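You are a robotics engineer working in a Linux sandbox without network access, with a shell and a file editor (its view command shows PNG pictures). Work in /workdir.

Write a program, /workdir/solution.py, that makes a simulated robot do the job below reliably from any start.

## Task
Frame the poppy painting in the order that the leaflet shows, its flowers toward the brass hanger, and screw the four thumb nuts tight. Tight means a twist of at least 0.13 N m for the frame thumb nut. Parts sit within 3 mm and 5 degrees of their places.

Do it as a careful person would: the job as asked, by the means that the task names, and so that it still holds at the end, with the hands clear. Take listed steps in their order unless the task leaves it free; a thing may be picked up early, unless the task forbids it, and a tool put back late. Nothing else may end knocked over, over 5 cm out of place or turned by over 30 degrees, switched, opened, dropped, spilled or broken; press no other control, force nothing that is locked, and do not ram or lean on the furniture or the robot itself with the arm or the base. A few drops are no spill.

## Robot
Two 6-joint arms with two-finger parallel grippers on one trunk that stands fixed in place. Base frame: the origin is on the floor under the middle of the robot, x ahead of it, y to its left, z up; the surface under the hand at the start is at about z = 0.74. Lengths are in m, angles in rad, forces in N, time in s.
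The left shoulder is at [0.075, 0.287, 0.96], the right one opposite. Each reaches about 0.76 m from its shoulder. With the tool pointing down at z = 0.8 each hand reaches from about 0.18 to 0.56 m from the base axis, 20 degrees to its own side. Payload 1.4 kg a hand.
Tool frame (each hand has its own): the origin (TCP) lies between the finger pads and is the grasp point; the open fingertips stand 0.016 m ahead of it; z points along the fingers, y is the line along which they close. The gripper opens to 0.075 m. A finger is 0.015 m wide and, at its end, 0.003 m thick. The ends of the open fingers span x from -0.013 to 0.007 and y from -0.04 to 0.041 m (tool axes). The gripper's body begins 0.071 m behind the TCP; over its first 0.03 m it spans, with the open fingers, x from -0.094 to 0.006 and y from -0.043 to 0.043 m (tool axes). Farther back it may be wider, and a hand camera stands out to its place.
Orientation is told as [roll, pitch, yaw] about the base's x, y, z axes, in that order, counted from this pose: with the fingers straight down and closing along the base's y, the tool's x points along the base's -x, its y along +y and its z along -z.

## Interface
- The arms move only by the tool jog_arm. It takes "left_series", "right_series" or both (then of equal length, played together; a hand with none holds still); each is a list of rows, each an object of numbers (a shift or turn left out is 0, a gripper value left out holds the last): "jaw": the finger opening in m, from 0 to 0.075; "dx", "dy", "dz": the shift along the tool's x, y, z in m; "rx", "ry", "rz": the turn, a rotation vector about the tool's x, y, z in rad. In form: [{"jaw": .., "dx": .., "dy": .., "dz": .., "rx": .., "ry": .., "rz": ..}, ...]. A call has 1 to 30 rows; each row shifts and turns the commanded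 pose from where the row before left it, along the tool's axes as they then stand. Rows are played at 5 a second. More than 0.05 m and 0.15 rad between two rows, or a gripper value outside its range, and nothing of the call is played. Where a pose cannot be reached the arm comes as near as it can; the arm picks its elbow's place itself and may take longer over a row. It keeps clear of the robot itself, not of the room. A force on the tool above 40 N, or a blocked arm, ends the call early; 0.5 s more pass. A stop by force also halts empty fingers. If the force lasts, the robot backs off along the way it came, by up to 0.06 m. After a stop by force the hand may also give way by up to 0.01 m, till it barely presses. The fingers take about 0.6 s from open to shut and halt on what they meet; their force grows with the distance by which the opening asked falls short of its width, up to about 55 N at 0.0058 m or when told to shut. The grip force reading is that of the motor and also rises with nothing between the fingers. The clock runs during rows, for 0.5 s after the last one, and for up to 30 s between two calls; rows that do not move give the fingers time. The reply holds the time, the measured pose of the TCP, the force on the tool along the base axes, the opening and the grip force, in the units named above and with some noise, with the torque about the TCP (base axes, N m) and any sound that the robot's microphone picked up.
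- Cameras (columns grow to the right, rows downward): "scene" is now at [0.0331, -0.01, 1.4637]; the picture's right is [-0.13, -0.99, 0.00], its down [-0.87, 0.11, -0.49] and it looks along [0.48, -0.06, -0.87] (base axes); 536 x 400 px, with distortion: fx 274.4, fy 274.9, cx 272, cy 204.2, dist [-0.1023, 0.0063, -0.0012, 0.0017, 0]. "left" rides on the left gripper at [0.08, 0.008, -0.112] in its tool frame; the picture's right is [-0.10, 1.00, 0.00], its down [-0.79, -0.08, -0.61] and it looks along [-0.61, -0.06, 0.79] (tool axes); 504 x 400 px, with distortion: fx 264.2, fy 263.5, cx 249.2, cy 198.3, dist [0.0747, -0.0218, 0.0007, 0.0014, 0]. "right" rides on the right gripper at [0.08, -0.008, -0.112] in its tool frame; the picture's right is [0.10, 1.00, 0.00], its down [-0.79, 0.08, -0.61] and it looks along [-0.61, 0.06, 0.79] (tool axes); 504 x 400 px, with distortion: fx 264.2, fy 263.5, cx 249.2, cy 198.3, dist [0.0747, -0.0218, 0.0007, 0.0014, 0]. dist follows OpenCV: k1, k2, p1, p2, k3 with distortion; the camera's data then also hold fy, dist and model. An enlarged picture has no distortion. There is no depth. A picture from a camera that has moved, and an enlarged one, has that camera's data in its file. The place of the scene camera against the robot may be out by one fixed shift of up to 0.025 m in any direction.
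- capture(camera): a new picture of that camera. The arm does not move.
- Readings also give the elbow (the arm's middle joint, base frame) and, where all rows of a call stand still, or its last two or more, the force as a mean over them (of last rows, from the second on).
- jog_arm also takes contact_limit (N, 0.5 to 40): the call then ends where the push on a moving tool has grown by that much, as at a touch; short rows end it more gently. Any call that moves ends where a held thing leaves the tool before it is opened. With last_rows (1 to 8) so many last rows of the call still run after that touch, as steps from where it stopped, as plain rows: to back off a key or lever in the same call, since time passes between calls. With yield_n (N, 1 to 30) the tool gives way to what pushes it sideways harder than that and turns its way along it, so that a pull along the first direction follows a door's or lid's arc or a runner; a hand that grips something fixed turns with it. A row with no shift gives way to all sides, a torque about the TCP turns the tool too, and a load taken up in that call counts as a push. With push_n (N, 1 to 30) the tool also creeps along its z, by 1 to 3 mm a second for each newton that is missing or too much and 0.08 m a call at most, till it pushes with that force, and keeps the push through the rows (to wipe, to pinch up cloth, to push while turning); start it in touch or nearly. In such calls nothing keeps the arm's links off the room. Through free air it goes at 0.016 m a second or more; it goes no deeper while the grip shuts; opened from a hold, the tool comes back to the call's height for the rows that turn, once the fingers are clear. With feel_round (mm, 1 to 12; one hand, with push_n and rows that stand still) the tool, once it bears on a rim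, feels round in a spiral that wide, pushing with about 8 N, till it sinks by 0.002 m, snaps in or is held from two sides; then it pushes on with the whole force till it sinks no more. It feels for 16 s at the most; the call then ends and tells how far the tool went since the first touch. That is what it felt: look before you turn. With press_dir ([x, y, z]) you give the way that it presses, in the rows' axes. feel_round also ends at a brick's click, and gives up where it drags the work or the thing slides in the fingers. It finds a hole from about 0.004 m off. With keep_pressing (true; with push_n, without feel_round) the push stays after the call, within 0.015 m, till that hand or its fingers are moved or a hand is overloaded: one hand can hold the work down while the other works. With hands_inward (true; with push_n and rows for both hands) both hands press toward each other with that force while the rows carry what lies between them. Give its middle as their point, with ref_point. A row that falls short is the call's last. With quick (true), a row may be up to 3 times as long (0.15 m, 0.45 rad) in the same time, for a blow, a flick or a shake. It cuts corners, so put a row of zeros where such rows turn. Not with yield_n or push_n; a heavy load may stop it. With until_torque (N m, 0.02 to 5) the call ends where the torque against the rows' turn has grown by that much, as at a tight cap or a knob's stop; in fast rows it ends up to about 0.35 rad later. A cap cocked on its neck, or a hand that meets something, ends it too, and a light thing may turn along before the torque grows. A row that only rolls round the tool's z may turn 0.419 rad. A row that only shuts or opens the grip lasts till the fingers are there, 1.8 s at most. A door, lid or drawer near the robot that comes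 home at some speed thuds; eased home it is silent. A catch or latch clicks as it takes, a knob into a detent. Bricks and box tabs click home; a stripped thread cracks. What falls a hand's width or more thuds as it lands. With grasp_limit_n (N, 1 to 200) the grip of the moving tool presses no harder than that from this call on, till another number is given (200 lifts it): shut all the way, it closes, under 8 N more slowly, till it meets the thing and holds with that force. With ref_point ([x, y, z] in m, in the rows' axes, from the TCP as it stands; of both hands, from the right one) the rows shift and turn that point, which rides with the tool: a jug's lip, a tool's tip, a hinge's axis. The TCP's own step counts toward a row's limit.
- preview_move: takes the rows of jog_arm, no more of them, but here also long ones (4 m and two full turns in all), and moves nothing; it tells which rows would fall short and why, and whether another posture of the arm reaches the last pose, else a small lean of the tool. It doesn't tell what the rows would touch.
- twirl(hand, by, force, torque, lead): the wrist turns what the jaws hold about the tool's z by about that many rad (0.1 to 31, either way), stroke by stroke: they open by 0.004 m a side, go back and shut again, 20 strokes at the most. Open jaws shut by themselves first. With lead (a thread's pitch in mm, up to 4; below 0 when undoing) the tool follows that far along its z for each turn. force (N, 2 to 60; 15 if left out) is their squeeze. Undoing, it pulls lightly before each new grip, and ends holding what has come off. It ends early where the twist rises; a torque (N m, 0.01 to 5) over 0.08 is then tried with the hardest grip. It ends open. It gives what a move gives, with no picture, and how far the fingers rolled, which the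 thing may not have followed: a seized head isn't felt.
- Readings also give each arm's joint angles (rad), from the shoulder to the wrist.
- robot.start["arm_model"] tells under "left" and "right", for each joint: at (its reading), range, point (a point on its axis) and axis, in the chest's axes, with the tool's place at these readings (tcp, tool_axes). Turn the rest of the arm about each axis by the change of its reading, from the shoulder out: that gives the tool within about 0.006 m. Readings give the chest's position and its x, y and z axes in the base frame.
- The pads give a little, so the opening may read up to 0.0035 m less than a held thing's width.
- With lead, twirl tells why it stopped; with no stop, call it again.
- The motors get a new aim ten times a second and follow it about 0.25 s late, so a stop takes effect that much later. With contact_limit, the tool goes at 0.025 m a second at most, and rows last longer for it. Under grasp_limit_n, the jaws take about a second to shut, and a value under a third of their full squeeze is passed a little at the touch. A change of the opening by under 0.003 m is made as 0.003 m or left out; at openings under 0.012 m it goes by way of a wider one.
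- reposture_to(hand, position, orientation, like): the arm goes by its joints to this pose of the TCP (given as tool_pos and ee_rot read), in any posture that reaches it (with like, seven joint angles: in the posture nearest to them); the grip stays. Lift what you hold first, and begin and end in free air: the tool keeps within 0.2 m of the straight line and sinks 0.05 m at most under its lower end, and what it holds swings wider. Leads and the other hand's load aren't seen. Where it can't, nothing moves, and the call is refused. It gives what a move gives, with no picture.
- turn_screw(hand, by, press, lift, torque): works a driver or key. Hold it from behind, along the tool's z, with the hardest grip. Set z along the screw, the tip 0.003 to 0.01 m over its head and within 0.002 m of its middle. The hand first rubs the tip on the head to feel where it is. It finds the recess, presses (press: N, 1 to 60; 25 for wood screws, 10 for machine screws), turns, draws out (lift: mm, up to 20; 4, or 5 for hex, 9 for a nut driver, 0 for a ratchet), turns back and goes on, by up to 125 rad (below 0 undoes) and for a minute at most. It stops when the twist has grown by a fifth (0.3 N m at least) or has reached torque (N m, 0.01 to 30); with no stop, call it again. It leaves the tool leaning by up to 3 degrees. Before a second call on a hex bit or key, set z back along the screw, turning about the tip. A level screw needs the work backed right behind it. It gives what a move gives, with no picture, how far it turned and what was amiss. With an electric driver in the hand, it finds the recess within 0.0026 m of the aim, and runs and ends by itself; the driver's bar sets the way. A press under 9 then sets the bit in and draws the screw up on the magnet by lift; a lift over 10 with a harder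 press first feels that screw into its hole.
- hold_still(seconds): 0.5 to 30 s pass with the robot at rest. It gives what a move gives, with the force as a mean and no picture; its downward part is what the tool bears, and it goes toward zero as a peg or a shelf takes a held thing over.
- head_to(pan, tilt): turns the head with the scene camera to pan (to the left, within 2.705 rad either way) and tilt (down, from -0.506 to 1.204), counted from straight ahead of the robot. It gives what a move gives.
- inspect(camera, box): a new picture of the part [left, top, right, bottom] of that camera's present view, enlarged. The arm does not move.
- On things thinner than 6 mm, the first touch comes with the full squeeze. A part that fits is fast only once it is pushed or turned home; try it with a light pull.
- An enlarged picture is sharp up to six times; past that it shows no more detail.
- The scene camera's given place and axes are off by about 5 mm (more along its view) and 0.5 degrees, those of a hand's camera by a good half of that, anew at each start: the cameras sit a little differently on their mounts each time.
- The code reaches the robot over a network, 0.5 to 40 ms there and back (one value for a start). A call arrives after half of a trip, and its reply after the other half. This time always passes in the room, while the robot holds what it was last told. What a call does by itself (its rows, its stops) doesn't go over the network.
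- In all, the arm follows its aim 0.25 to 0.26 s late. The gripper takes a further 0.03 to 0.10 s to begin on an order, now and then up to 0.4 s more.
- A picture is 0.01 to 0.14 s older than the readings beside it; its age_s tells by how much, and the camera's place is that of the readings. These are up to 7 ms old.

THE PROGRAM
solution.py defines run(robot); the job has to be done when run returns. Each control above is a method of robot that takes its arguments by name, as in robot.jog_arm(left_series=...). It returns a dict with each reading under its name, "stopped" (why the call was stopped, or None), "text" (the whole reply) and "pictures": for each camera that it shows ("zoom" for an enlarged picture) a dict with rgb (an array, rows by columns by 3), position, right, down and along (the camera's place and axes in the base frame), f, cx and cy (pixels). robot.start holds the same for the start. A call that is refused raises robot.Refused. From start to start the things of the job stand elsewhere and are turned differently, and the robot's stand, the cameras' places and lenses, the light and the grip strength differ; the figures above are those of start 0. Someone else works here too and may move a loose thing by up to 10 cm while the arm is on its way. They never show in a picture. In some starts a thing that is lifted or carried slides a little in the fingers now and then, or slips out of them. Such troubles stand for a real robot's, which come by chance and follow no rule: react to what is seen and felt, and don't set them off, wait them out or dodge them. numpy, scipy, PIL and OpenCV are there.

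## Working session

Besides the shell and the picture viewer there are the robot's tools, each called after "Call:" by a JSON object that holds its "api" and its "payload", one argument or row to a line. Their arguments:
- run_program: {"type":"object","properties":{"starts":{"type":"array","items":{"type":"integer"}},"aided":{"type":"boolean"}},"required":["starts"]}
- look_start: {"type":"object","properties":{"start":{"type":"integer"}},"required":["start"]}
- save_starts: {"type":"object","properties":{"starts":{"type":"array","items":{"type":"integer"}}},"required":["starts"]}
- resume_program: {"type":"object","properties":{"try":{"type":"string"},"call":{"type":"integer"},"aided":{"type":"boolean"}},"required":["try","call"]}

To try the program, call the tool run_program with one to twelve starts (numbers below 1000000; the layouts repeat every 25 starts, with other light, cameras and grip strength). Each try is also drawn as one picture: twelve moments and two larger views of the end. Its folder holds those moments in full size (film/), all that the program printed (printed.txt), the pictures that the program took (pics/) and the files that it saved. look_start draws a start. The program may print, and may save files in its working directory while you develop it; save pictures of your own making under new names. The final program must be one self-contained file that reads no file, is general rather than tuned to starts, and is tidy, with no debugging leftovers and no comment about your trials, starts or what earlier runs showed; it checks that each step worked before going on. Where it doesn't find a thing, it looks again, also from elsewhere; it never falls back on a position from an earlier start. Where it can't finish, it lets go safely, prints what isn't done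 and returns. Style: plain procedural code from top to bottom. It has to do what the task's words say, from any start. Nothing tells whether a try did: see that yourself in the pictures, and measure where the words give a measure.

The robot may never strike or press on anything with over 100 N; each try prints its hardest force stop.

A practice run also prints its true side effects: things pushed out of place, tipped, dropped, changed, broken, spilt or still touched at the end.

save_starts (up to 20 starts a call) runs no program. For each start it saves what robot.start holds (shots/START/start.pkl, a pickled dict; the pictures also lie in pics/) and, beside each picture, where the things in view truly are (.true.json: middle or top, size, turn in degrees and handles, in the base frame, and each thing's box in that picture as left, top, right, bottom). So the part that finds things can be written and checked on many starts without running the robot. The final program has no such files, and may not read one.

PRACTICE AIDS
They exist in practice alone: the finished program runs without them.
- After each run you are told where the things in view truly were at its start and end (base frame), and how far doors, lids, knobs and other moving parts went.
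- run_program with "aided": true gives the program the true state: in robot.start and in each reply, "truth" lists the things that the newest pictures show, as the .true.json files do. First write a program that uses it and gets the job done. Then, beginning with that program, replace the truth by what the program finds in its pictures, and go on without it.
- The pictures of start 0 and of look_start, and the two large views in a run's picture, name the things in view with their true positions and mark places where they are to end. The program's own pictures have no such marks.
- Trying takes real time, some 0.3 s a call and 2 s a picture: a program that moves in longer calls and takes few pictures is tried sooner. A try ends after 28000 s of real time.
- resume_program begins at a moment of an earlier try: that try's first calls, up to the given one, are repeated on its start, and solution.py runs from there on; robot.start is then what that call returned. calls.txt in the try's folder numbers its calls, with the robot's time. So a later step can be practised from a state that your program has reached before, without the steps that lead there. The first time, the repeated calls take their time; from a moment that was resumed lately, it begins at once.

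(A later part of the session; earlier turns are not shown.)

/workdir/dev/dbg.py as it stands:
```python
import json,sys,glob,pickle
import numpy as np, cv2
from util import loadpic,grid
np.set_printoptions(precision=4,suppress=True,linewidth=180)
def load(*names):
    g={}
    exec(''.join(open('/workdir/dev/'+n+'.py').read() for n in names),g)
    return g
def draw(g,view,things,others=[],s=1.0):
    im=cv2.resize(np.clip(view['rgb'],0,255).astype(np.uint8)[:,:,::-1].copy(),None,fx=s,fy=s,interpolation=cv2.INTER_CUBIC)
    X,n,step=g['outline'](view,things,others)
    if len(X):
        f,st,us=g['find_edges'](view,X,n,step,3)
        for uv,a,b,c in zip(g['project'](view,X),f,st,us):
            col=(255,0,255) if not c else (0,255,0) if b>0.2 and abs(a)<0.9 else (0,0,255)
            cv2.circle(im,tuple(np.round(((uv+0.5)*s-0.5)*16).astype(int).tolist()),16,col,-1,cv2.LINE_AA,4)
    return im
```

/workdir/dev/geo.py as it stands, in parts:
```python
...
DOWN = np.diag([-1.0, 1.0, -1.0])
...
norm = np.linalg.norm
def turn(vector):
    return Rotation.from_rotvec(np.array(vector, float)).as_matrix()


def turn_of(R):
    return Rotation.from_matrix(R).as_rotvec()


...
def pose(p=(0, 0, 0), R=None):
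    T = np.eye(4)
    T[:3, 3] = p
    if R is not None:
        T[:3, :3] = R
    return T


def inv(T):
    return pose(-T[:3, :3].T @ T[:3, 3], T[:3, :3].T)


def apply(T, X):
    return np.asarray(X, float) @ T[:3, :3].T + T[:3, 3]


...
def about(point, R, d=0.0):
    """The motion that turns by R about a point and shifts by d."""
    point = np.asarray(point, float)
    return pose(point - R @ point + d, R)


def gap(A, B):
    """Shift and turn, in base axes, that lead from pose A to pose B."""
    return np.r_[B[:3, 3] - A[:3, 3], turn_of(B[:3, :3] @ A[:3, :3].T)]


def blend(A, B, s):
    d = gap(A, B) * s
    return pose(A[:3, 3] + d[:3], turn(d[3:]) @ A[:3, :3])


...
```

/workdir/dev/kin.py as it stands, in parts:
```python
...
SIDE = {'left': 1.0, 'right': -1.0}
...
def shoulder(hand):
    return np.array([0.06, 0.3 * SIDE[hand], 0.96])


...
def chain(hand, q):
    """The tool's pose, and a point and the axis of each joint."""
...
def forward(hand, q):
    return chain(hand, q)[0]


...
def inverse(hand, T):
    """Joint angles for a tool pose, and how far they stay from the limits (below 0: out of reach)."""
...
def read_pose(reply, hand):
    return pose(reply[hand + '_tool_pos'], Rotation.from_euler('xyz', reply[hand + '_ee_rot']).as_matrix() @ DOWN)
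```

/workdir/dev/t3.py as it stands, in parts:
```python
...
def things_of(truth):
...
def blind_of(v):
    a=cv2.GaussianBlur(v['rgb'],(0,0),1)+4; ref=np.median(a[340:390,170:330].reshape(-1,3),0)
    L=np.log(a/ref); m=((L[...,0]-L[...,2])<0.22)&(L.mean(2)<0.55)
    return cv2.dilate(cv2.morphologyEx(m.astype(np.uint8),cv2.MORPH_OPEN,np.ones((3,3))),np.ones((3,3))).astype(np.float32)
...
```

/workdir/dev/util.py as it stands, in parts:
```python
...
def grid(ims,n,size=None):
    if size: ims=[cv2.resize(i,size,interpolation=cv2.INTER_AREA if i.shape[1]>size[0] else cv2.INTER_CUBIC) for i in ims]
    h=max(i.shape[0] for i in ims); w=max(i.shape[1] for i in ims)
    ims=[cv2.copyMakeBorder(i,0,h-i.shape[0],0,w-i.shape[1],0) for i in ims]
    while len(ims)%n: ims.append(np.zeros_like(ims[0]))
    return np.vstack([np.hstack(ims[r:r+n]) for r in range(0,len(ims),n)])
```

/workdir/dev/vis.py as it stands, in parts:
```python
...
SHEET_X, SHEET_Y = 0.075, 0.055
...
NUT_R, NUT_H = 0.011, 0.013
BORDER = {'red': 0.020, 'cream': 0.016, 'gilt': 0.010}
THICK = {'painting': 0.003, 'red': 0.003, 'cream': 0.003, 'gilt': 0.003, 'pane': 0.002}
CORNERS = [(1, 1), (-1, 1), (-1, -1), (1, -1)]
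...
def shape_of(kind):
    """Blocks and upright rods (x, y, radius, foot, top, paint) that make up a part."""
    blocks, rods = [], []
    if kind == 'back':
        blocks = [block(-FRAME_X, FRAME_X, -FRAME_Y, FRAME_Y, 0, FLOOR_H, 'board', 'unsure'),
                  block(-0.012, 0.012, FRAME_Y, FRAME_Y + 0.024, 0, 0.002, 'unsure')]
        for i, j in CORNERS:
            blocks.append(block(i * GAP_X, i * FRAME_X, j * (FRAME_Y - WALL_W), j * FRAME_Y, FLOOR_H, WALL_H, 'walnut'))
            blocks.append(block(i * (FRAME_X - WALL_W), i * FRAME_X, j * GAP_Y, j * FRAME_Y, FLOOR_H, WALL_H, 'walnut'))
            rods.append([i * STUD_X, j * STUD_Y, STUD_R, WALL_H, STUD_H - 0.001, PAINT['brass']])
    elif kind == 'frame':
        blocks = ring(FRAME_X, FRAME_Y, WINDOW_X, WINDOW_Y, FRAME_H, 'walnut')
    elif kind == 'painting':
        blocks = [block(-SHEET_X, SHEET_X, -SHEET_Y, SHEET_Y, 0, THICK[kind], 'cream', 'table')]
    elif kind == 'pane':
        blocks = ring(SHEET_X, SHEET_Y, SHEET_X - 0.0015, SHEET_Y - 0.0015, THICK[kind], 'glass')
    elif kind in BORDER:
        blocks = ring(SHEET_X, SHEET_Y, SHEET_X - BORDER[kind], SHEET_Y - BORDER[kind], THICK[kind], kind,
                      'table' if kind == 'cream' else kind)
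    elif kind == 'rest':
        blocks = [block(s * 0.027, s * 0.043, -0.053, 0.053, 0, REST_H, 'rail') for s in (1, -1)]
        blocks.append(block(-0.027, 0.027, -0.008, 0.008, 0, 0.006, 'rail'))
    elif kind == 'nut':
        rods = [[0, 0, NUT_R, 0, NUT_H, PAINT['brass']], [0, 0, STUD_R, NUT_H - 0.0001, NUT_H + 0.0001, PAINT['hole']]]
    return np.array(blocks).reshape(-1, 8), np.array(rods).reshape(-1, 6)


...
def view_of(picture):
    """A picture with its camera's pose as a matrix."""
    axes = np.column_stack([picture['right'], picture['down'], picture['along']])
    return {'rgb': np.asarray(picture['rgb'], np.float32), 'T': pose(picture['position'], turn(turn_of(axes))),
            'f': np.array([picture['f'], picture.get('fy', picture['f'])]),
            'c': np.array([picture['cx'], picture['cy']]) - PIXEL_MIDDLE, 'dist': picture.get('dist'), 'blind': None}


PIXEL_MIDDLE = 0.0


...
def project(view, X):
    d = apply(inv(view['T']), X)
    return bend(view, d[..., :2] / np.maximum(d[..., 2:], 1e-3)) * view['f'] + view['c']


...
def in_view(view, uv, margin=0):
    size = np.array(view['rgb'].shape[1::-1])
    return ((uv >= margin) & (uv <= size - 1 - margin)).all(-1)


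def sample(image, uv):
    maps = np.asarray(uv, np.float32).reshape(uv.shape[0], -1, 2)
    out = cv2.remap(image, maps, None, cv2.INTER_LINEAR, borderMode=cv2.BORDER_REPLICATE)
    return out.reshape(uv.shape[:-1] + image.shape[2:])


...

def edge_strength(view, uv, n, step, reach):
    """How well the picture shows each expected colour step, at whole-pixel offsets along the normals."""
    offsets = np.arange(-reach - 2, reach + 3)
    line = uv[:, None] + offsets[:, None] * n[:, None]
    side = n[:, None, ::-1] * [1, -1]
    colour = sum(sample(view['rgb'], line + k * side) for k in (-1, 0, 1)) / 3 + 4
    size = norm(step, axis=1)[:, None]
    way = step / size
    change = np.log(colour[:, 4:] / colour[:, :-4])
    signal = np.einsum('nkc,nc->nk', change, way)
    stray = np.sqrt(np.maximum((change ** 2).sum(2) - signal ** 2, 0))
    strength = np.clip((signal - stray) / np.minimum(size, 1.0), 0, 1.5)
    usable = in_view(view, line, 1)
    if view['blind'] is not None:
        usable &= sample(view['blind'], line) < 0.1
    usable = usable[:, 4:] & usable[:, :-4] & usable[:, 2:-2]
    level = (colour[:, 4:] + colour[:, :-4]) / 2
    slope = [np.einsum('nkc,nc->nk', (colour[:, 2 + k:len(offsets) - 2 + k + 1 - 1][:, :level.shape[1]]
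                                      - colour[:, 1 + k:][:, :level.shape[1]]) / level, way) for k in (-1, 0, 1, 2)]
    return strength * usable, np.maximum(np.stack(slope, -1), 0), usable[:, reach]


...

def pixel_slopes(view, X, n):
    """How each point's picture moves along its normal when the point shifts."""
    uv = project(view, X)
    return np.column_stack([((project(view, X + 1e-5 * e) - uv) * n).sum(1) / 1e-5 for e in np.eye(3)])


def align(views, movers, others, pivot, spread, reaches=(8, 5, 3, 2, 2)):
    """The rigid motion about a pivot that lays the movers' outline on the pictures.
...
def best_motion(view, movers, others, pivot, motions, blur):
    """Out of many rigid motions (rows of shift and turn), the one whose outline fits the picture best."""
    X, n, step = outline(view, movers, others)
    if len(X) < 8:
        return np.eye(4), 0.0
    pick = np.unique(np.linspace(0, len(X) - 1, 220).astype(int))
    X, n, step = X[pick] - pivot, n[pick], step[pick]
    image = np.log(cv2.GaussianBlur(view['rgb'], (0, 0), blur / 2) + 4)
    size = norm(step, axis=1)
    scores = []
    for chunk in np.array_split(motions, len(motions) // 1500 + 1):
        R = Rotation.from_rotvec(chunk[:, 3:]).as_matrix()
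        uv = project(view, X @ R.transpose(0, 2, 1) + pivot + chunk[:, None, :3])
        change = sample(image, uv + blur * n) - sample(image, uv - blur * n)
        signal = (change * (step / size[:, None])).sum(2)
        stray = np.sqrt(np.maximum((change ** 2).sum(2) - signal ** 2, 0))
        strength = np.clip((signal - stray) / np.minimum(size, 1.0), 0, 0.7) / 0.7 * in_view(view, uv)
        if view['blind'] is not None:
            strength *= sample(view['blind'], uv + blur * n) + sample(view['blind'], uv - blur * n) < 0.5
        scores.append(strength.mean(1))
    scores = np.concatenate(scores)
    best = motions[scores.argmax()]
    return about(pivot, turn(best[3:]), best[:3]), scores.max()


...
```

```bash
cd /workdir/dev; python3 - <<'E'
s=open('vis.py').read()
a=s.index("    level = (colour[:, 4:]"); b=s.index("    return strength * usable")
s=s[:a]+'''    light = (colour / 100) ** GAMMA
    level, rise = (light[:, 4:] + light[:, :-4]) / 2, np.diff(light, axis=1)
    slope = [np.einsum('nkc,nc->nk', rise[:, k:k + 2 * reach + 1] / level, way) for k in range(4)]
'''+s[b:]
s=s.replace("PIXEL_MIDDLE = 0.0","PIXEL_MIDDLE = 0.0\nGAMMA = 2.2")
s=s.replace("BORDER = {'red': 0.020, 'cream': 0.016, 'gilt': 0.010}","BORDER = {'red': (0.021, 0.020), 'cream': (0.017, 0.016), 'gilt': (0.011, 0.011)}")
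s=s.replace("SHEET_X - BORDER[kind], SHEET_Y - BORDER[kind]","SHEET_X - BORDER[kind][0], SHEET_Y - BORDER[kind][1]")
open('vis.py','w').write(s)
E
python3 t3.py | sed 's/np.float64//g' | cut -c1-300 | grep '^\[(' ; python3 t4.py;  sed -i 's/^s=4/s=5/' t4.py; python3 t4.py
```

```text
[((0.75), 410), ((0.62), 337), ((0.74), 326), ((0.77), 349), ((0.62), 314), ((0.72), 322), ((0.94), 157), ((0.73), 294), ((0.77), 281), ((0.7), 154), ((0.72), 408), ((0.78), 165), ((0.68), 357), ((0.84), 360), ((0.74), 303), ((0.73), 327), ((0.8), 256), ((0.88), 331), ((0.6), 308), ((0.65), 345), ((
[((0.83), 423), ((0.77), 426), ((0.85), 377), ((0.86), 375), ((0.66), 321), ((0.72), 328), ((0.98), 181), ((0.88), 369), ((0.89), 279), ((0.89), 174), ((0.88), 477), ((0.81), 163), ((0.87), 425), ((0.83), 351), ((0.77), 338), ((0.8), 391), ((0.85), 224), ((0.85), 327), ((0.7), 368), ((0.75), 439), (
red 19 [ 0.0626  0.0368 -0.2686 -0.1495] 0.26550328922818445
cream 17 [-0.0729 -0.113   0.205   0.0871] 0.09524537021367344
gilt 20 [ 0.5671  0.2565 -1.2264 -0.6799] 0.39278982717998573
painting 23 [-0.0027  0.2004  0.      0.    ] 0.12824622760577425
pane 4 [-1.4117  2.0206 -1.8318  1.4653] 0.09040473634087687
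frame 30 [-0.3669 -0.227  -0.0205  0.0541] 0.11989552345813129
red 17 [ 0.2049  0.0331 -1.035  -0.2579] 0.31104523140812756
cream 12 [-0.1567 -0.1675  0.2424  0.1663] 0.10756845850878763
gilt 22 [ 0.5464  0.1714 -0.9856 -0.8734] 0.37513517340945385
painting 23 [-0.0973  0.0032  0.      0.    ] 0.10095201381979675
pane 6 [ 0.7483  0.2611  0.2019 -0.3843] 0.1137093939842705
frame 29 [-0.281  -0.1194 -0.0501  0.0719] 0.11030631864460493
```

```bash
cd /workdir/dev; cat > t6.py <<'E'
from t3 import *
s=5
D=pickle.load(open(f'../runs/007_start{s}/log.pkl','rb')); O=pickle.load(open(f'/tmp/obs{s}.pkl','rb'))
things=things_of(D['truth']); ims=[]
for kind in ('red','gilt','pane'):
    th=[t for t in things if t['kind']==kind][0]; oth=[t for t in things if t is not th]
    best=None
    for e,o in zip(D['log'],O):
        v=view_of(e['pic']); v['blind']=blind_of(v); v['T']=o['cam']
        uv=project(v,apply(th['T'],[[i*.08,j*.06,0] for i,j in CORNERS]))
        if in_view(v,uv).all() and uv[:,1].max()<230:
            a=cv2.contourArea(uv.astype(np.float32))
            if best is None or a>best[0]: best=(a,v,uv)
    if best is None: continue
    a,v,uv=best
    M,sh,c,cov=align([v],[th],oth,th['T'][:3,3],[.003,.003,1e-6,1e-6,1e-6,.02],(3,2)); th['T']=M@th['T']
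    im=draw(g,v,[th],oth,3.); lo=(uv.min(0)*3).astype(int); hi=(uv.max(0)*3).astype(int)
    ims.append(im[lo[1]:hi[1],lo[0]:hi[0]])
cv2.imwrite('/tmp/a.png',grid(ims,2))
E
python3 t6.py
```

```text
(no output)
```

View /tmp/a.png

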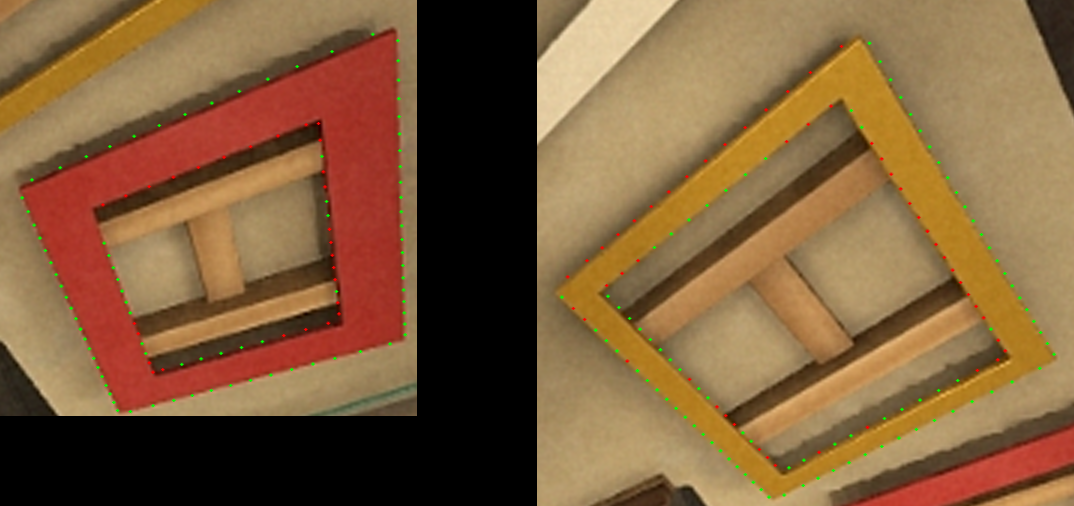

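```bash
cd /workdir/dev; python3 - <<'E'
s=open('vis.py').read()
a=s.index("def edge_strength("); b=s.index("def pixel_slopes")
s=s[:a]+'''def likeness(change, step):
    """How well changes of log colour match the expected steps. Shadows count little at coloured edges."""
    hue = norm(step - step.mean(-1, keepdims=True), axis=-1, keepdims=True)
    drop = np.where(hue > 0.6 * np.abs(step.sum(-1, keepdims=True)) / 3 ** 0.5, 0.85, 0.0)
    step, change = step - drop * step.mean(-1, keepdims=True), change - drop * change.mean(-1, keepdims=True)
    size = norm(step, axis=-1)
    signal = (change * step).sum(-1) / size
    stray = np.sqrt(np.maximum((change ** 2).sum(-1) - signal ** 2, 0))
    return np.clip((signal - stray) / np.minimum(size, 1.0), 0, None)


def find_edges(view, X, n, step, reach):
    """Offset of the best matching edge from each point, its strength, and whether the point can be seen."""
    offsets = np.arange(-reach - 3, reach + 4)
    line = project(view, X)[:, None] + offsets[:, None] * n[:, None]
    side = n[:, None, ::-1] * [1, -1]
    colour = sum(sample(view['rgb'], line + k * side) for k in (-1, 0, 1)) / 3 + 4
    usable = in_view(view, line, 1)
    if view['blind'] is not None:
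        usable &= sample(view['blind'], line) < 0.1
    usable = usable[:, 5:-1] & usable[:, 1:-5] & usable[:, 3:-3]
    wide = likeness(np.log(colour[:, 5:-1] / colour[:, 1:-5]), step[:, None]) * usable
    narrow = likeness(np.log(colour[:, 4:-2] / colour[:, 2:-4]), step[:, None])
    offsets = offsets[3:-3]
    best = (np.minimum(wide, 0.8) * np.sqrt(narrow) * np.exp(-0.7 * (offsets / reach) ** 2)).argmax(1)
    rows = np.arange(len(X))
    light = (colour[rows[:, None], best[:, None] + np.arange(7)] / 100) ** GAMMA
    rise = np.diff(light, axis=1)
    whole = rise[:, 1:5].sum(1)
    weights = np.maximum(np.einsum('nkc,nc->nk', rise, whole), 0) * [0.3, 1, 1, 1, 1, 0.3]
    weights = (weights / (weights.max(1, keepdims=True) + 1e-12)) ** 2 + 1e-9
    found = offsets[best] + weights @ (np.arange(6) - 2.5) / weights.sum(1)
    return found, wide[rows, best], usable[:, reach]


'''+s[b:]
a=s.index("        signal = (change * (step"); b=s.index("        if view['blind'] is not None:\n            strength *=")
s=s[:a]+"        strength = np.minimum(likeness(change, step) / 0.7, 1) * in_view(view, uv)\n"+s[b:]
s=s.replace("    size = norm(step, axis=1)\n    scores","    scores")
open('vis.py','w').write(s)
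E
cat > t7.py <<'E'
from dbg import *
g=load('geo','kin'); globals().update(g)
from scipy.optimize import least_squares
def torques(h,q):
    T,P,A=chain(h,q)
    com=[(P[1]+P[2])/2,(P[2]+P[3])/2,P[4],apply(T,[-0.03,0,-0.10])]; mass=[1.2,1.0,0.7,0.7]; first=[1,2,3,5]
    tau=np.zeros(6)
    for c,m,f in zip(com,mass,first):
        for j in range(f+1): tau[j]+=np.cross(c-P[j],[0,0,-9.81*m])@A[j]
    return tau
def model(h,q,x,terms):
    d=np.zeros(6); i=0; x=x
    d+=x[0:6]
    if 'sag' in terms: d+=x[6:12]*torques(h,q)/np.array([1,10,5,1,1,1])
    if 'play' in terms: d+=x[12:18]*np.tanh(torques(h,q)/0.1)
    if 'gain' in terms: d+=x[18:24]*(q-[0,.5,1.5,.8,1.57,0])
    if 'sq' in terms: d+=x[36:42]*(q-[0,.5,1.5,.8,1.57,0])**2
    T=forward(h,q+d)
    if 'base' in terms: T=about(shoulder(h),turn(x[27:30]),x[24:27])@T
    return T
if __name__=='__main__':
 for s in (4,5):
  O=pickle.load(open(f'/tmp/obs{s}.pkl','rb'))
  for h in ('right','left'):
    o=[e for e in O if e['hand']==h and e['tag']=='rand']
    mount=blend(o[0]['mount'],o[1]['mount'],.5)
    Q=[inverse(h,e['read'])[0] for e in o]
    for terms in (['base'],['sag','base'],['gain','base'],['sag','gain','base'],['sag','gain','base','sq'],['sag','gain','base','sq','play']):
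        def res(x):
            r=[gap(model(h,q,x,terms),e['cam']@inv(mount@pose(x[30:33],turn(x[33:36]))))*[1,1,1,.2,.2,.2] for q,e in zip(Q,o)]
            return np.r_[np.ravel(r),x*0.01,x[24:36]*0.1]
        x=least_squares(res,np.zeros(42),loss='soft_l1',f_scale=0.001).x; r=res(x)[:6*len(o)].reshape(-1,6)
        print(s,h,terms,'rms mm',(r[:,:3].std(0)*1000).round(2),'deg',np.degrees(r[:,3:].std(0)/.2).round(2))
        if terms==['sag','gain','base']: print('   off',np.degrees(x[:6]).round(1),'sag',np.degrees(x[6:12]).round(1),'gain',x[18:24].round(3),'base',x[24:30].round(3),'cam',x[30:36].round(3))
E
python3 t3.py | sed 's/np.float64//g' | cut -c1-300 | grep '^\[(' ; python3 t4.py; python3 t7.py
```

```text
[((0.73), 405), ((0.71), 399), ((0.65), 263), ((0.81), 371), ((0.64), 324), ((0.72), 303), ((0.93), 156), ((0.73), 296), ((0.77), 285), ((0.8), 179), ((0.7), 397), ((0.78), 166), ((0.68), 348), ((0.8), 336), ((0.75), 323), ((0.67), 292), ((0.76), 247), ((0.94), 356), ((0.71), 367), ((0.71), 378), ((
[((0.8), 419), ((0.76), 436), ((0.83), 351), ((0.8), 355), ((0.67), 327), ((0.74), 338), ((0.97), 180), ((0.86), 363), ((0.92), 286), ((0.87), 169), ((0.82), 442), ((0.82), 163), ((0.83), 410), ((0.8), 332), ((0.81), 357), ((0.74), 362), ((0.85), 225), ((0.88), 339), ((0.73), 393), ((0.76), 445), ((
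red 17 [-0.361  -0.2376  0.6553  0.5029] 0.2926451646644327
cream 12 [-0.0899 -0.1453  0.2883  0.1629] 0.12491046138980327
gilt 23 [-0.5164 -0.4717  0.7332  0.6696] 0.23289338040339358
painting 23 [-0.0636  0.037   0.      0.    ] 0.12543465782155788
pane 8 [ 0.828   0.1561  0.3006 -0.4394] 0.12822345092706178
frame 29 [-0.2624 -0.1372 -0.0198  0.1067] 0.11298578545399521
4 right ['base'] rms mm [0.69 1.24 0.67] deg [0.16 0.15 0.16]
4 right ['sag', 'base'] rms mm [0.71 1.07 0.46] deg [0.14 0.18 0.15]
4 right ['gain', 'base'] rms mm [0.72 1.1  0.54] deg [0.14 0.17 0.16]
4 right ['sag', 'gain', 'base'] rms mm [0.69 1.08 0.4 ] deg [0.14 0.17 0.16]
   off [-0.2 -0.5 -0.8 -0.1 -0.6 -2.5] sag [-0.   1.1  0.6  0.1  1.1  1.6] gain [-0.002 -0.003  0.003 -0.003  0.001  0.   ] base [-0.001  0.002 -0.001 -0.005 -0.008 -0.   ] cam [ 0.001 -0.002 -0.007 -0.001 -0.001 -0.001]
4 right ['sag', 'gain', 'base', 'sq'] rms mm [0.63 0.94 0.41] deg [0.13 0.15 0.14]
4 right ['sag', 'gain', 'base', 'sq', 'play'] rms mm [0.59 0.94 0.44] deg [0.12 0.13 0.15]
4 left ['base'] rms mm [0.77 1.28 0.69] deg [0.16 0.17 0.22]
4 left ['sag', 'base'] rms mm [0.84 1.13 0.66] deg [0.15 0.17 0.21]
4 left ['gain', 'base'] rms mm [0.83 1.15 0.7 ] deg [0.15 0.17 0.21]
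4 left ['sag', 'gain', 'base'] rms mm [0.77 1.14 0.6 ] deg [0.16 0.18 0.22]
   off [-0.1 -1.2 -0.4 -1.7  0.1 -3.1] sag [ 0.   2.1  0.1  0.2  2.  -1.3] gain [-0.001 -0.015  0.004  0.003  0.009  0.   ] base [-0.009 -0.003 -0.004  0.003 -0.016  0.   ] cam [-0.001  0.001 -0.002 -0.01   0.001  0.001]
4 left ['sag', 'gain', 'base', 'sq'] rms mm [0.69 1.13 0.61] deg [0.16 0.18 0.21]
4 left ['sag', 'gain', 'base', 'sq', 'play'] rms mm [0.71 1.14 0.6 ] deg [0.16 0.17 0.2 ]
5 right ['base'] rms mm [0.74 1.26 0.59] deg [0.13 0.09 0.16]
5 right ['sag', 'base'] rms mm [0.74 1.19 0.41] deg [0.12 0.09 0.15]
5 right ['gain', 'base'] rms mm [0.77 1.17 0.51] deg [0.12 0.1  0.15]
5 right ['sag', 'gain', 'base'] rms mm [0.75 1.17 0.36] deg [0.12 0.1  0.15]
   off [ 0.4 -0.5  0.4 -1.   1.6  0.9] sag [-0.   1.   0.4  0.1 -0.1  2.9] gain [ 0.001 -0.006 -0.001 -0.006 -0.004  0.001] base [-0.001  0.002 -0.001 -0.003 -0.016  0.   ] cam [-0.003  0.001 -0.002 -0.006 -0.     0.   ]
5 right ['sag', 'gain', 'base', 'sq'] rms mm [0.61 1.06 0.33] deg [0.12 0.09 0.14]
5 right ['sag', 'gain', 'base', 'sq', 'play'] rms mm [0.54 1.08 0.34] deg [0.11 0.08 0.14]
5 left ['base'] rms mm [2.67 2.28 0.9 ] deg [0.18 0.3  0.25]
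5 left ['sag', 'base'] rms mm [2.76 2.17 0.73] deg [0.14 0.27 0.23]
5 left ['gain', 'base'] rms mm [2.78 2.21 0.7 ] deg [0.15 0.27 0.23]
5 left ['sag', 'gain', 'base'] rms mm [2.49 2.17 0.7 ] deg [0.14 0.24 0.24]
   off [-0.3  0.6 -1.5  6.2  1.1 -3.7] sag [ 0.  -0.  -0.2  1.8  0.6 -1.6] gain [-0.002  0.023  0.011  0.025 -0.001  0.001] base [ 0.018 -0.007 -0.011 -0.004 -0.006  0.   ] cam [ 0.004  0.002  0.002 -0.006 -0.003 -0.002]
5 left ['sag', 'gain', 'base', 'sq'] rms mm [2.01 2.13 1.  ] deg [0.13 0.23 0.24]
5 left ['sag', 'gain', 'base', 'sq', 'play'] rms mm [2.05 2.11 0.96] deg [0.13 0.21 0.25]
```

```bash
cd /workdir/dev; sed -i "s/                      'table' if kind == 'cream' else kind)/                      'table')/" vis.py; cat > exp4.py <<'E'
import pickle
def rows_between(A,B,step=0.03,tn=0.12):
    d=gap(A,B); n=int(max(1,np.ceil(norm(d[:3])/step),np.ceil(norm(d[3:])/tn)))
    P=[blend(A,B,i/n) for i in range(n+1)]; rows=[]
    for a,b in zip(P,P[1:]):
        D=inv(a)@b; rows.append(dict(zip(('dx','dy','dz','rx','ry','rz'),map(float,np.r_[D[:3,3],turn_of(D[:3,:3])]))))
    return rows
def run(robot):
    log=[]; rng=np.random.default_rng(1); h='right'
    cmd={h:read_pose(robot.start,h) for h in SIDE}
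    def jog(tag,q,step=0.03,wait=0):
        T=forward(h,q)
        r=robot.jog_arm(**{h+'_series':rows_between(cmd[h],T,step,step*4)+[{'dx':0}]*wait}); cmd[h]=T
        log.append((tag,q.copy(),inverse(h,read_pose(r,h))[0],r['clock'])); return r
    q,_=inverse(h,pose([0.45,-0.15,0.83],DOWN)); jog('go',q)
    for sg,n in ((1,25),(-1,40),(1,40)):
        for i in range(n):
            q=q+np.radians(0.08)*sg*np.array([1,1,-1,1,1,1]); jog('step',q)
    q0=q.copy()
    for step in (0.03,0.004,0.001):
        for k in range(8):
            q=q0+rng.choice([-1,1],6)*rng.uniform(0.03,0.05,6)*[1,.5,.5,1,1,1]; jog('out',q)
            jog(f'in{step}',q0,max(step,norm(gap(forward(h,q),forward(h,q0))[:3])/25))
            jog(f'wait{step}',q0,wait=3)
    pickle.dump(log,open('log.pkl','wb'))
E
cat geo.py kin.py exp4.py > ../solution.py; python3 t3.py | sed 's/np.float64//g' | cut -c1-300 | grep '^\[(' ; python3 t4.py
```

```text
[((0.81), 451), ((0.73), 415), ((0.7), 315), ((0.88), 394), ((0.65), 344), ((0.71), 324), ((0.93), 156), ((0.79), 322), ((0.75), 279), ((0.81), 181), ((0.78), 445), ((0.78), 165), ((0.75), 385), ((0.89), 376), ((0.8), 360), ((0.81), 365), ((0.78), 257), ((0.94), 359), ((0.77), 397), ((0.69), 406), (
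[((0.82), 426), ((0.81), 470), ((0.82), 363), ((0.89), 394), ((0.72), 364), ((0.74), 339), ((0.97), 180), ((0.93), 388), ((0.91), 284), ((0.87), 169), ((0.86), 464), ((0.83), 164), ((0.9), 448), ((0.9), 380), ((0.84), 369), ((0.86), 424), ((0.85), 225), ((0.94), 376), ((0.79), 424), ((0.76), 446), (
red 17 [ 0.0461  0.0035 -0.1421 -0.0813] 0.23199662027776516
cream 12 [ 0.0303 -0.1121  0.3799  0.1867] 0.11020519757101138
gilt 24 [-0.0014 -0.1231 -0.1185 -0.0369] 0.2839421616843231
painting 23 [0.0056 0.0507 0.     0.    ] 0.11899067304332597
pane 8 [ 0.7904  0.2238  0.277  -0.379 ] 0.1284094885310804
frame 29 [-0.2948 -0.1485 -0.0475  0.0788] 0.11200473554741765
```

Call:
{"api": "run_program", "payload": {
  "starts": [5]
}}

```text
start 5: the program ran to its end; ended at 197 s after 178 calls; force stops 0; side effects: none; picture: runs/008_start5/film.png
truly, at the start (base frame, m): frame back middle [0.52, 0.101, 0.763], turned -96.0 degrees; poppy painting middle [0.491, -0.17, 0.755], turned -89.0 degrees; red window mount middle [0.33, 0.156, 0.755], turned -98.0 degrees; cream window mount middle [0.336, -0.22, 0.755], turned -89.0 degrees; gilt slip middle [0.336, -0.026, 0.755], turned -89.0 degrees; acrylic pane middle [0.335, 0.351, 0.755], turned -89.0 degrees; walnut frame middle [0.552, 0.381, 0.746], turned -22.0 degrees; frame thumb nut middle [0.598, -0.038, 0.746], turned -45.0 degrees; frame thumb nut middle [0.613, -0.25, 0.746], turned 163.0 degrees; frame thumb nut middle [0.486, -0.379, 0.746], turned 118.0 degrees; frame thumb nut middle [0.527, -0.3, 0.746], turned -100.0 degrees; sheet rest middle [0.33, 0.156, 0.747], turned -98.0 degrees; red tube middle [0.363, -0.439, 0.748], turned -5.0 degrees; sheet rest middle [0.335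, 0.351, 0.747], turned -89.0 degrees; white box right front ear middle [0.328, -0.551, 0.741], turned to -0.0 degrees (shut 90.0, open 0.0); sheet rest middle [0.336, -0.026, 0.747], turned -89.0 degrees
truly, at the end (base frame, m): frame back middle [0.52, 0.101, 0.763], turned -96.0 degrees; poppy painting middle [0.491, -0.17, 0.755], turned -89.0 degrees; red window mount middle [0.33, 0.156, 0.755], turned -98.0 degrees; cream window mount middle [0.336, -0.22, 0.755], turned -89.0 degrees; gilt slip middle [0.336, -0.026, 0.755], turned -89.0 degrees; acrylic pane middle [0.335, 0.351, 0.755], turned -89.0 degrees; walnut frame middle [0.552, 0.381, 0.746], turned -22.0 degrees; frame thumb nut middle [0.598, -0.038, 0.746], turned -45.0 degrees; frame thumb nut middle [0.613, -0.25, 0.746], turned 163.0 degrees; frame thumb nut middle [0.527, -0.3, 0.746], turned -100.0 degrees; sheet rest middle [0.491, -0.17, 0.747], turned -89.0 degrees; sheet rest middle [0.336, -0.22, 0.747], turned -89.0 degrees; sheet rest middle [0.336, -0.026, 0.747], turned -89.0 degrees; sheet rest middle [0.33, 0.156, 0.747], turned -98.0 degrees; sheet rest middle [0.335, 0.351, 0.747], turned -89.0 degrees; white box front wall middle [0.433, -0.553, 0.741], turned to -0.0 degrees (shut 90.0, open 0.0)
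truly, parts that move: white box right front ear turns from 90 (shut) to 0 (open) degrees: -0 at the start, -0 to -0 on the way, -0 at the end; white box front wall turns from 90 (shut) to 0 (open) degrees: -0 at the start, -0 to -0 on the way, -0 at the end
```

```bash
cd /workdir/dev; python3 - <<'E'
import pickle,numpy as np
np.set_printoptions(precision=2,suppress=True,linewidth=200)
import cv2
L=pickle.load(open('../runs/008_start5/log.pkl','rb'))
S=[e for e in L if e[0]=='step']
c=np.degrees([e[1] for e in S]); m=np.degrees([e[2] for e in S])
im=np.full((500,1200,3),255,np.uint8)
for j in range(6):
    ox,oy=(j%3)*400+20,(j//3)*250+125
    for arr,col in ((c,(200,200,200)),(m,(0,0,200))):
        for i,y in enumerate(arr[:,j]-c[:,j].mean()): cv2.circle(im,(ox+int(i*3.4),int(oy-y*65)),2,col,-1)
cv2.imwrite('/tmp/a.png',im)
for tag in ('0.03','0.004','0.001'):
    E=[]
    for i,e in enumerate(L):
        if e[0]=='in'+tag:
            sg=np.sign(e[1]-L[i-1][1]); E.append([np.degrees(e[1]-e[2]),np.degrees(e[1]-L[i+1][2]),sg])
    E=np.array(E); print(tag)
    for k,n in ((0,'end'),(1,'wait')):
        print('  ',n,'+',[np.round([E[E[:,2,j]>0,k,j].mean(),E[E[:,2,j]>0,k,j].std()],2).tolist() for j in range(6)]); print('  ',n,'-',[np.round([E[E[:,2,j]<0,k,j].mean(),E[E[:,2,j]<0,k,j].std()],2).tolist() for j in range(6)])
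E
```

```text
0.03
   end + [[0.3, 0.13], [-0.09, 0.09], [0.82, 0.1], [0.09, 0.32], [0.43, 0.11], [0.21, 0.09]]
   end - [[-0.54, 0.11], [-0.42, 0.23], [0.24, 0.25], [-0.72, 0.17], [-0.35, 0.13], [-0.53, 0.1]]
   wait + [[0.29, 0.13], [-0.1, 0.12], [0.9, 0.13], [0.07, 0.29], [0.44, 0.11], [0.2, 0.09]]
   wait - [[-0.5, 0.11], [-0.45, 0.24], [0.24, 0.26], [-0.74, 0.2], [-0.35, 0.1], [-0.53, 0.11]]
0.004
   end + [[0.28, 0.1], [-0.22, 0.11], [0.64, 0.12], [0.23, 0.05], [0.61, 0.09], [0.21, 0.15]]
   end - [[-0.42, 0.03], [-0.48, 0.14], [-0.11, 0.19], [-0.54, 0.12], [-0.46, 0.02], [-0.53, 0.04]]
   wait + [[0.27, 0.11], [-0.22, 0.1], [0.68, 0.19], [0.2, 0.08], [0.63, 0.07], [0.22, 0.17]]
   wait - [[-0.36, 0.01], [-0.52, 0.1], [-0.09, 0.15], [-0.53, 0.12], [-0.47, 0.02], [-0.53, 0.05]]
0.001
   end + [[-0.17, 0.16], [-0.3, 0.17], [0.48, 0.09], [0.2, 0.33], [0.37, 0.0], [-0.01, 0.06]]
   end - [[-0.63, 0.14], [-0.64, 0.11], [0.18, 0.28], [-0.58, 0.13], [-0.39, 0.14], [-0.86, 0.19]]
   wait + [[-0.18, 0.17], [-0.33, 0.18], [0.51, 0.07], [0.16, 0.37], [0.41, 0.0], [-0.04, 0.06]]
   wait - [[-0.62, 0.14], [-0.65, 0.1], [0.2, 0.27], [-0.59, 0.12], [-0.39, 0.14], [-0.85, 0.2]]
```

View /tmp/a.png

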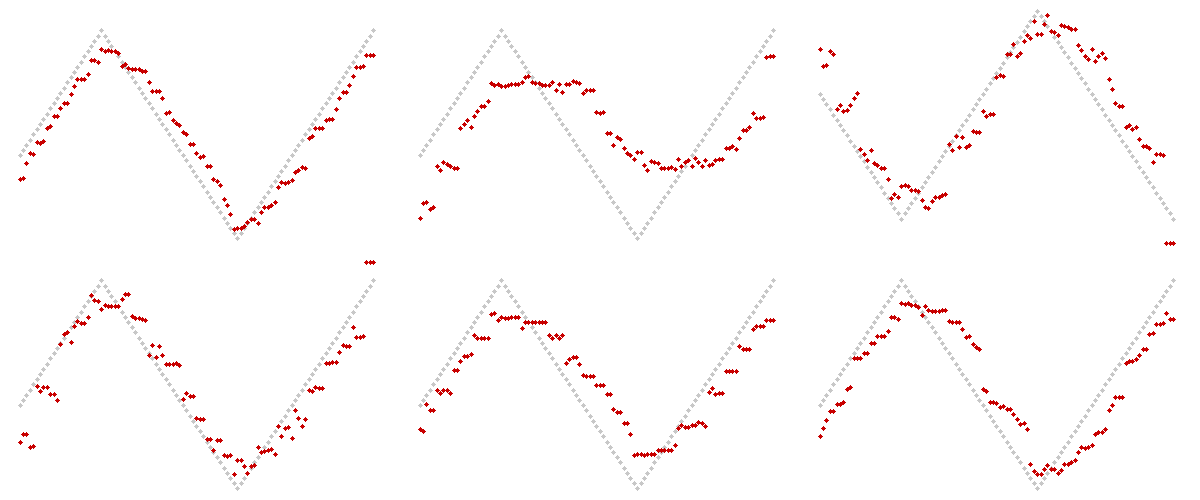

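```bash
cd /workdir/dev; cat > t8.py <<'E'
from dbg import *
g=load('geo','kin','vis'); globals().update(g)
# rectify hand pictures onto tool plane x=0.004 (y across, z along), 0.1 mm/px
Y,Z=np.meshgrid(np.arange(0.025,0.07,0.0001),np.arange(0.025,-0.045,-0.0001))
out=[]; tips=[]
for sg in (1,-1):
  for h in ('left','right'):
    acc=[]
    for s in range(30):
        st=pickle.load(open(f'../shots/{s}/start.pkl','rb')); v=view_of(st['pictures'][h]); v['T']=inv(read_pose(st,h))@v['T']
        if s<3 and sg==1: print(h,v['T'][:3,3],v['T'][:3,2],v['f'],v['c'])
        X=np.stack([0*Y+0.004,sg*Y,Z],-1); im=sample(v['rgb'],project(v,X)); acc.append(im)
        m=(im.max(2)<75)&((im[...,0]+5)/(im[...,2]+5)<1.55)
        n,lab=cv2.connectedComponents(cv2.morphologyEx(m.astype(np.uint8),cv2.MORPH_OPEN,np.ones((7,7)))); l=lab[500,170]
        if l:
            ys,xs=np.nonzero(lab==l); k=ys<ys.min()+10; tips.append((sg,h=='left',s,Y[0,int(xs[k].mean())]*1000,Z[ys.min(),0]*1000))
    out.append(np.median(acc,0).astype(np.uint8)[:,:,::-1].copy())
    if h=='right': out.append(acc[5].astype(np.uint8)[:,:,::-1].copy())
for im in out:
    for y in np.arange(0.03,0.07,0.01):
        for z in np.arange(0.02,-0.045,-0.01): cv2.circle(im,(int((y-.025)*1e4),int((.025-z)*1e4)),3,(0,255,255),-1)
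t=np.array(tips); t=t[t[:,4]<24]
for sg in (1,-1):
    for l in (0,1): k=(t[:,0]==sg)&(t[:,1]==l); print(sg,l,k.sum(),np.median(t[k,3:],0),t[k,3:].std(0))
cv2.imwrite('/tmp/a.png',cv2.resize(grid(out,6),None,fx=.55,fy=.55,interpolation=cv2.INTER_AREA))
E
python3 t8.py
```

```text
left [ 0.0798  0.0086 -0.1122] [-0.6086 -0.0596  0.7912] [264.2 263.5] [249.2 198.3]
left [ 0.0796  0.0078 -0.1118] [-0.6098 -0.0607  0.7902] [264.2 263.5] [249.2 198.3]
left [ 0.0799  0.0074 -0.112 ] [-0.6099 -0.0599  0.7902] [264.2 263.5] [249.2 198.3]
right [ 0.0795 -0.0073 -0.111 ] [-0.6087  0.0599  0.7911] [264.2 263.5] [249.2 198.3]
right [ 0.08   -0.0084 -0.1106] [-0.611   0.0586  0.7895] [264.2 263.5] [249.2 198.3]
right [ 0.0803 -0.0084 -0.1111] [-0.6094  0.0597  0.7906] [264.2 263.5] [249.2 198.3]
1 0 29 [38.9 16.5] [1.7576 3.3998]
1 1 30 [39.6  17.05] [2.0416 3.8111]
-1 0 29 [40.1 16.1] [2.6833 8.064 ]
-1 1 29 [40.2 15.7] [2.6    3.5163]
```

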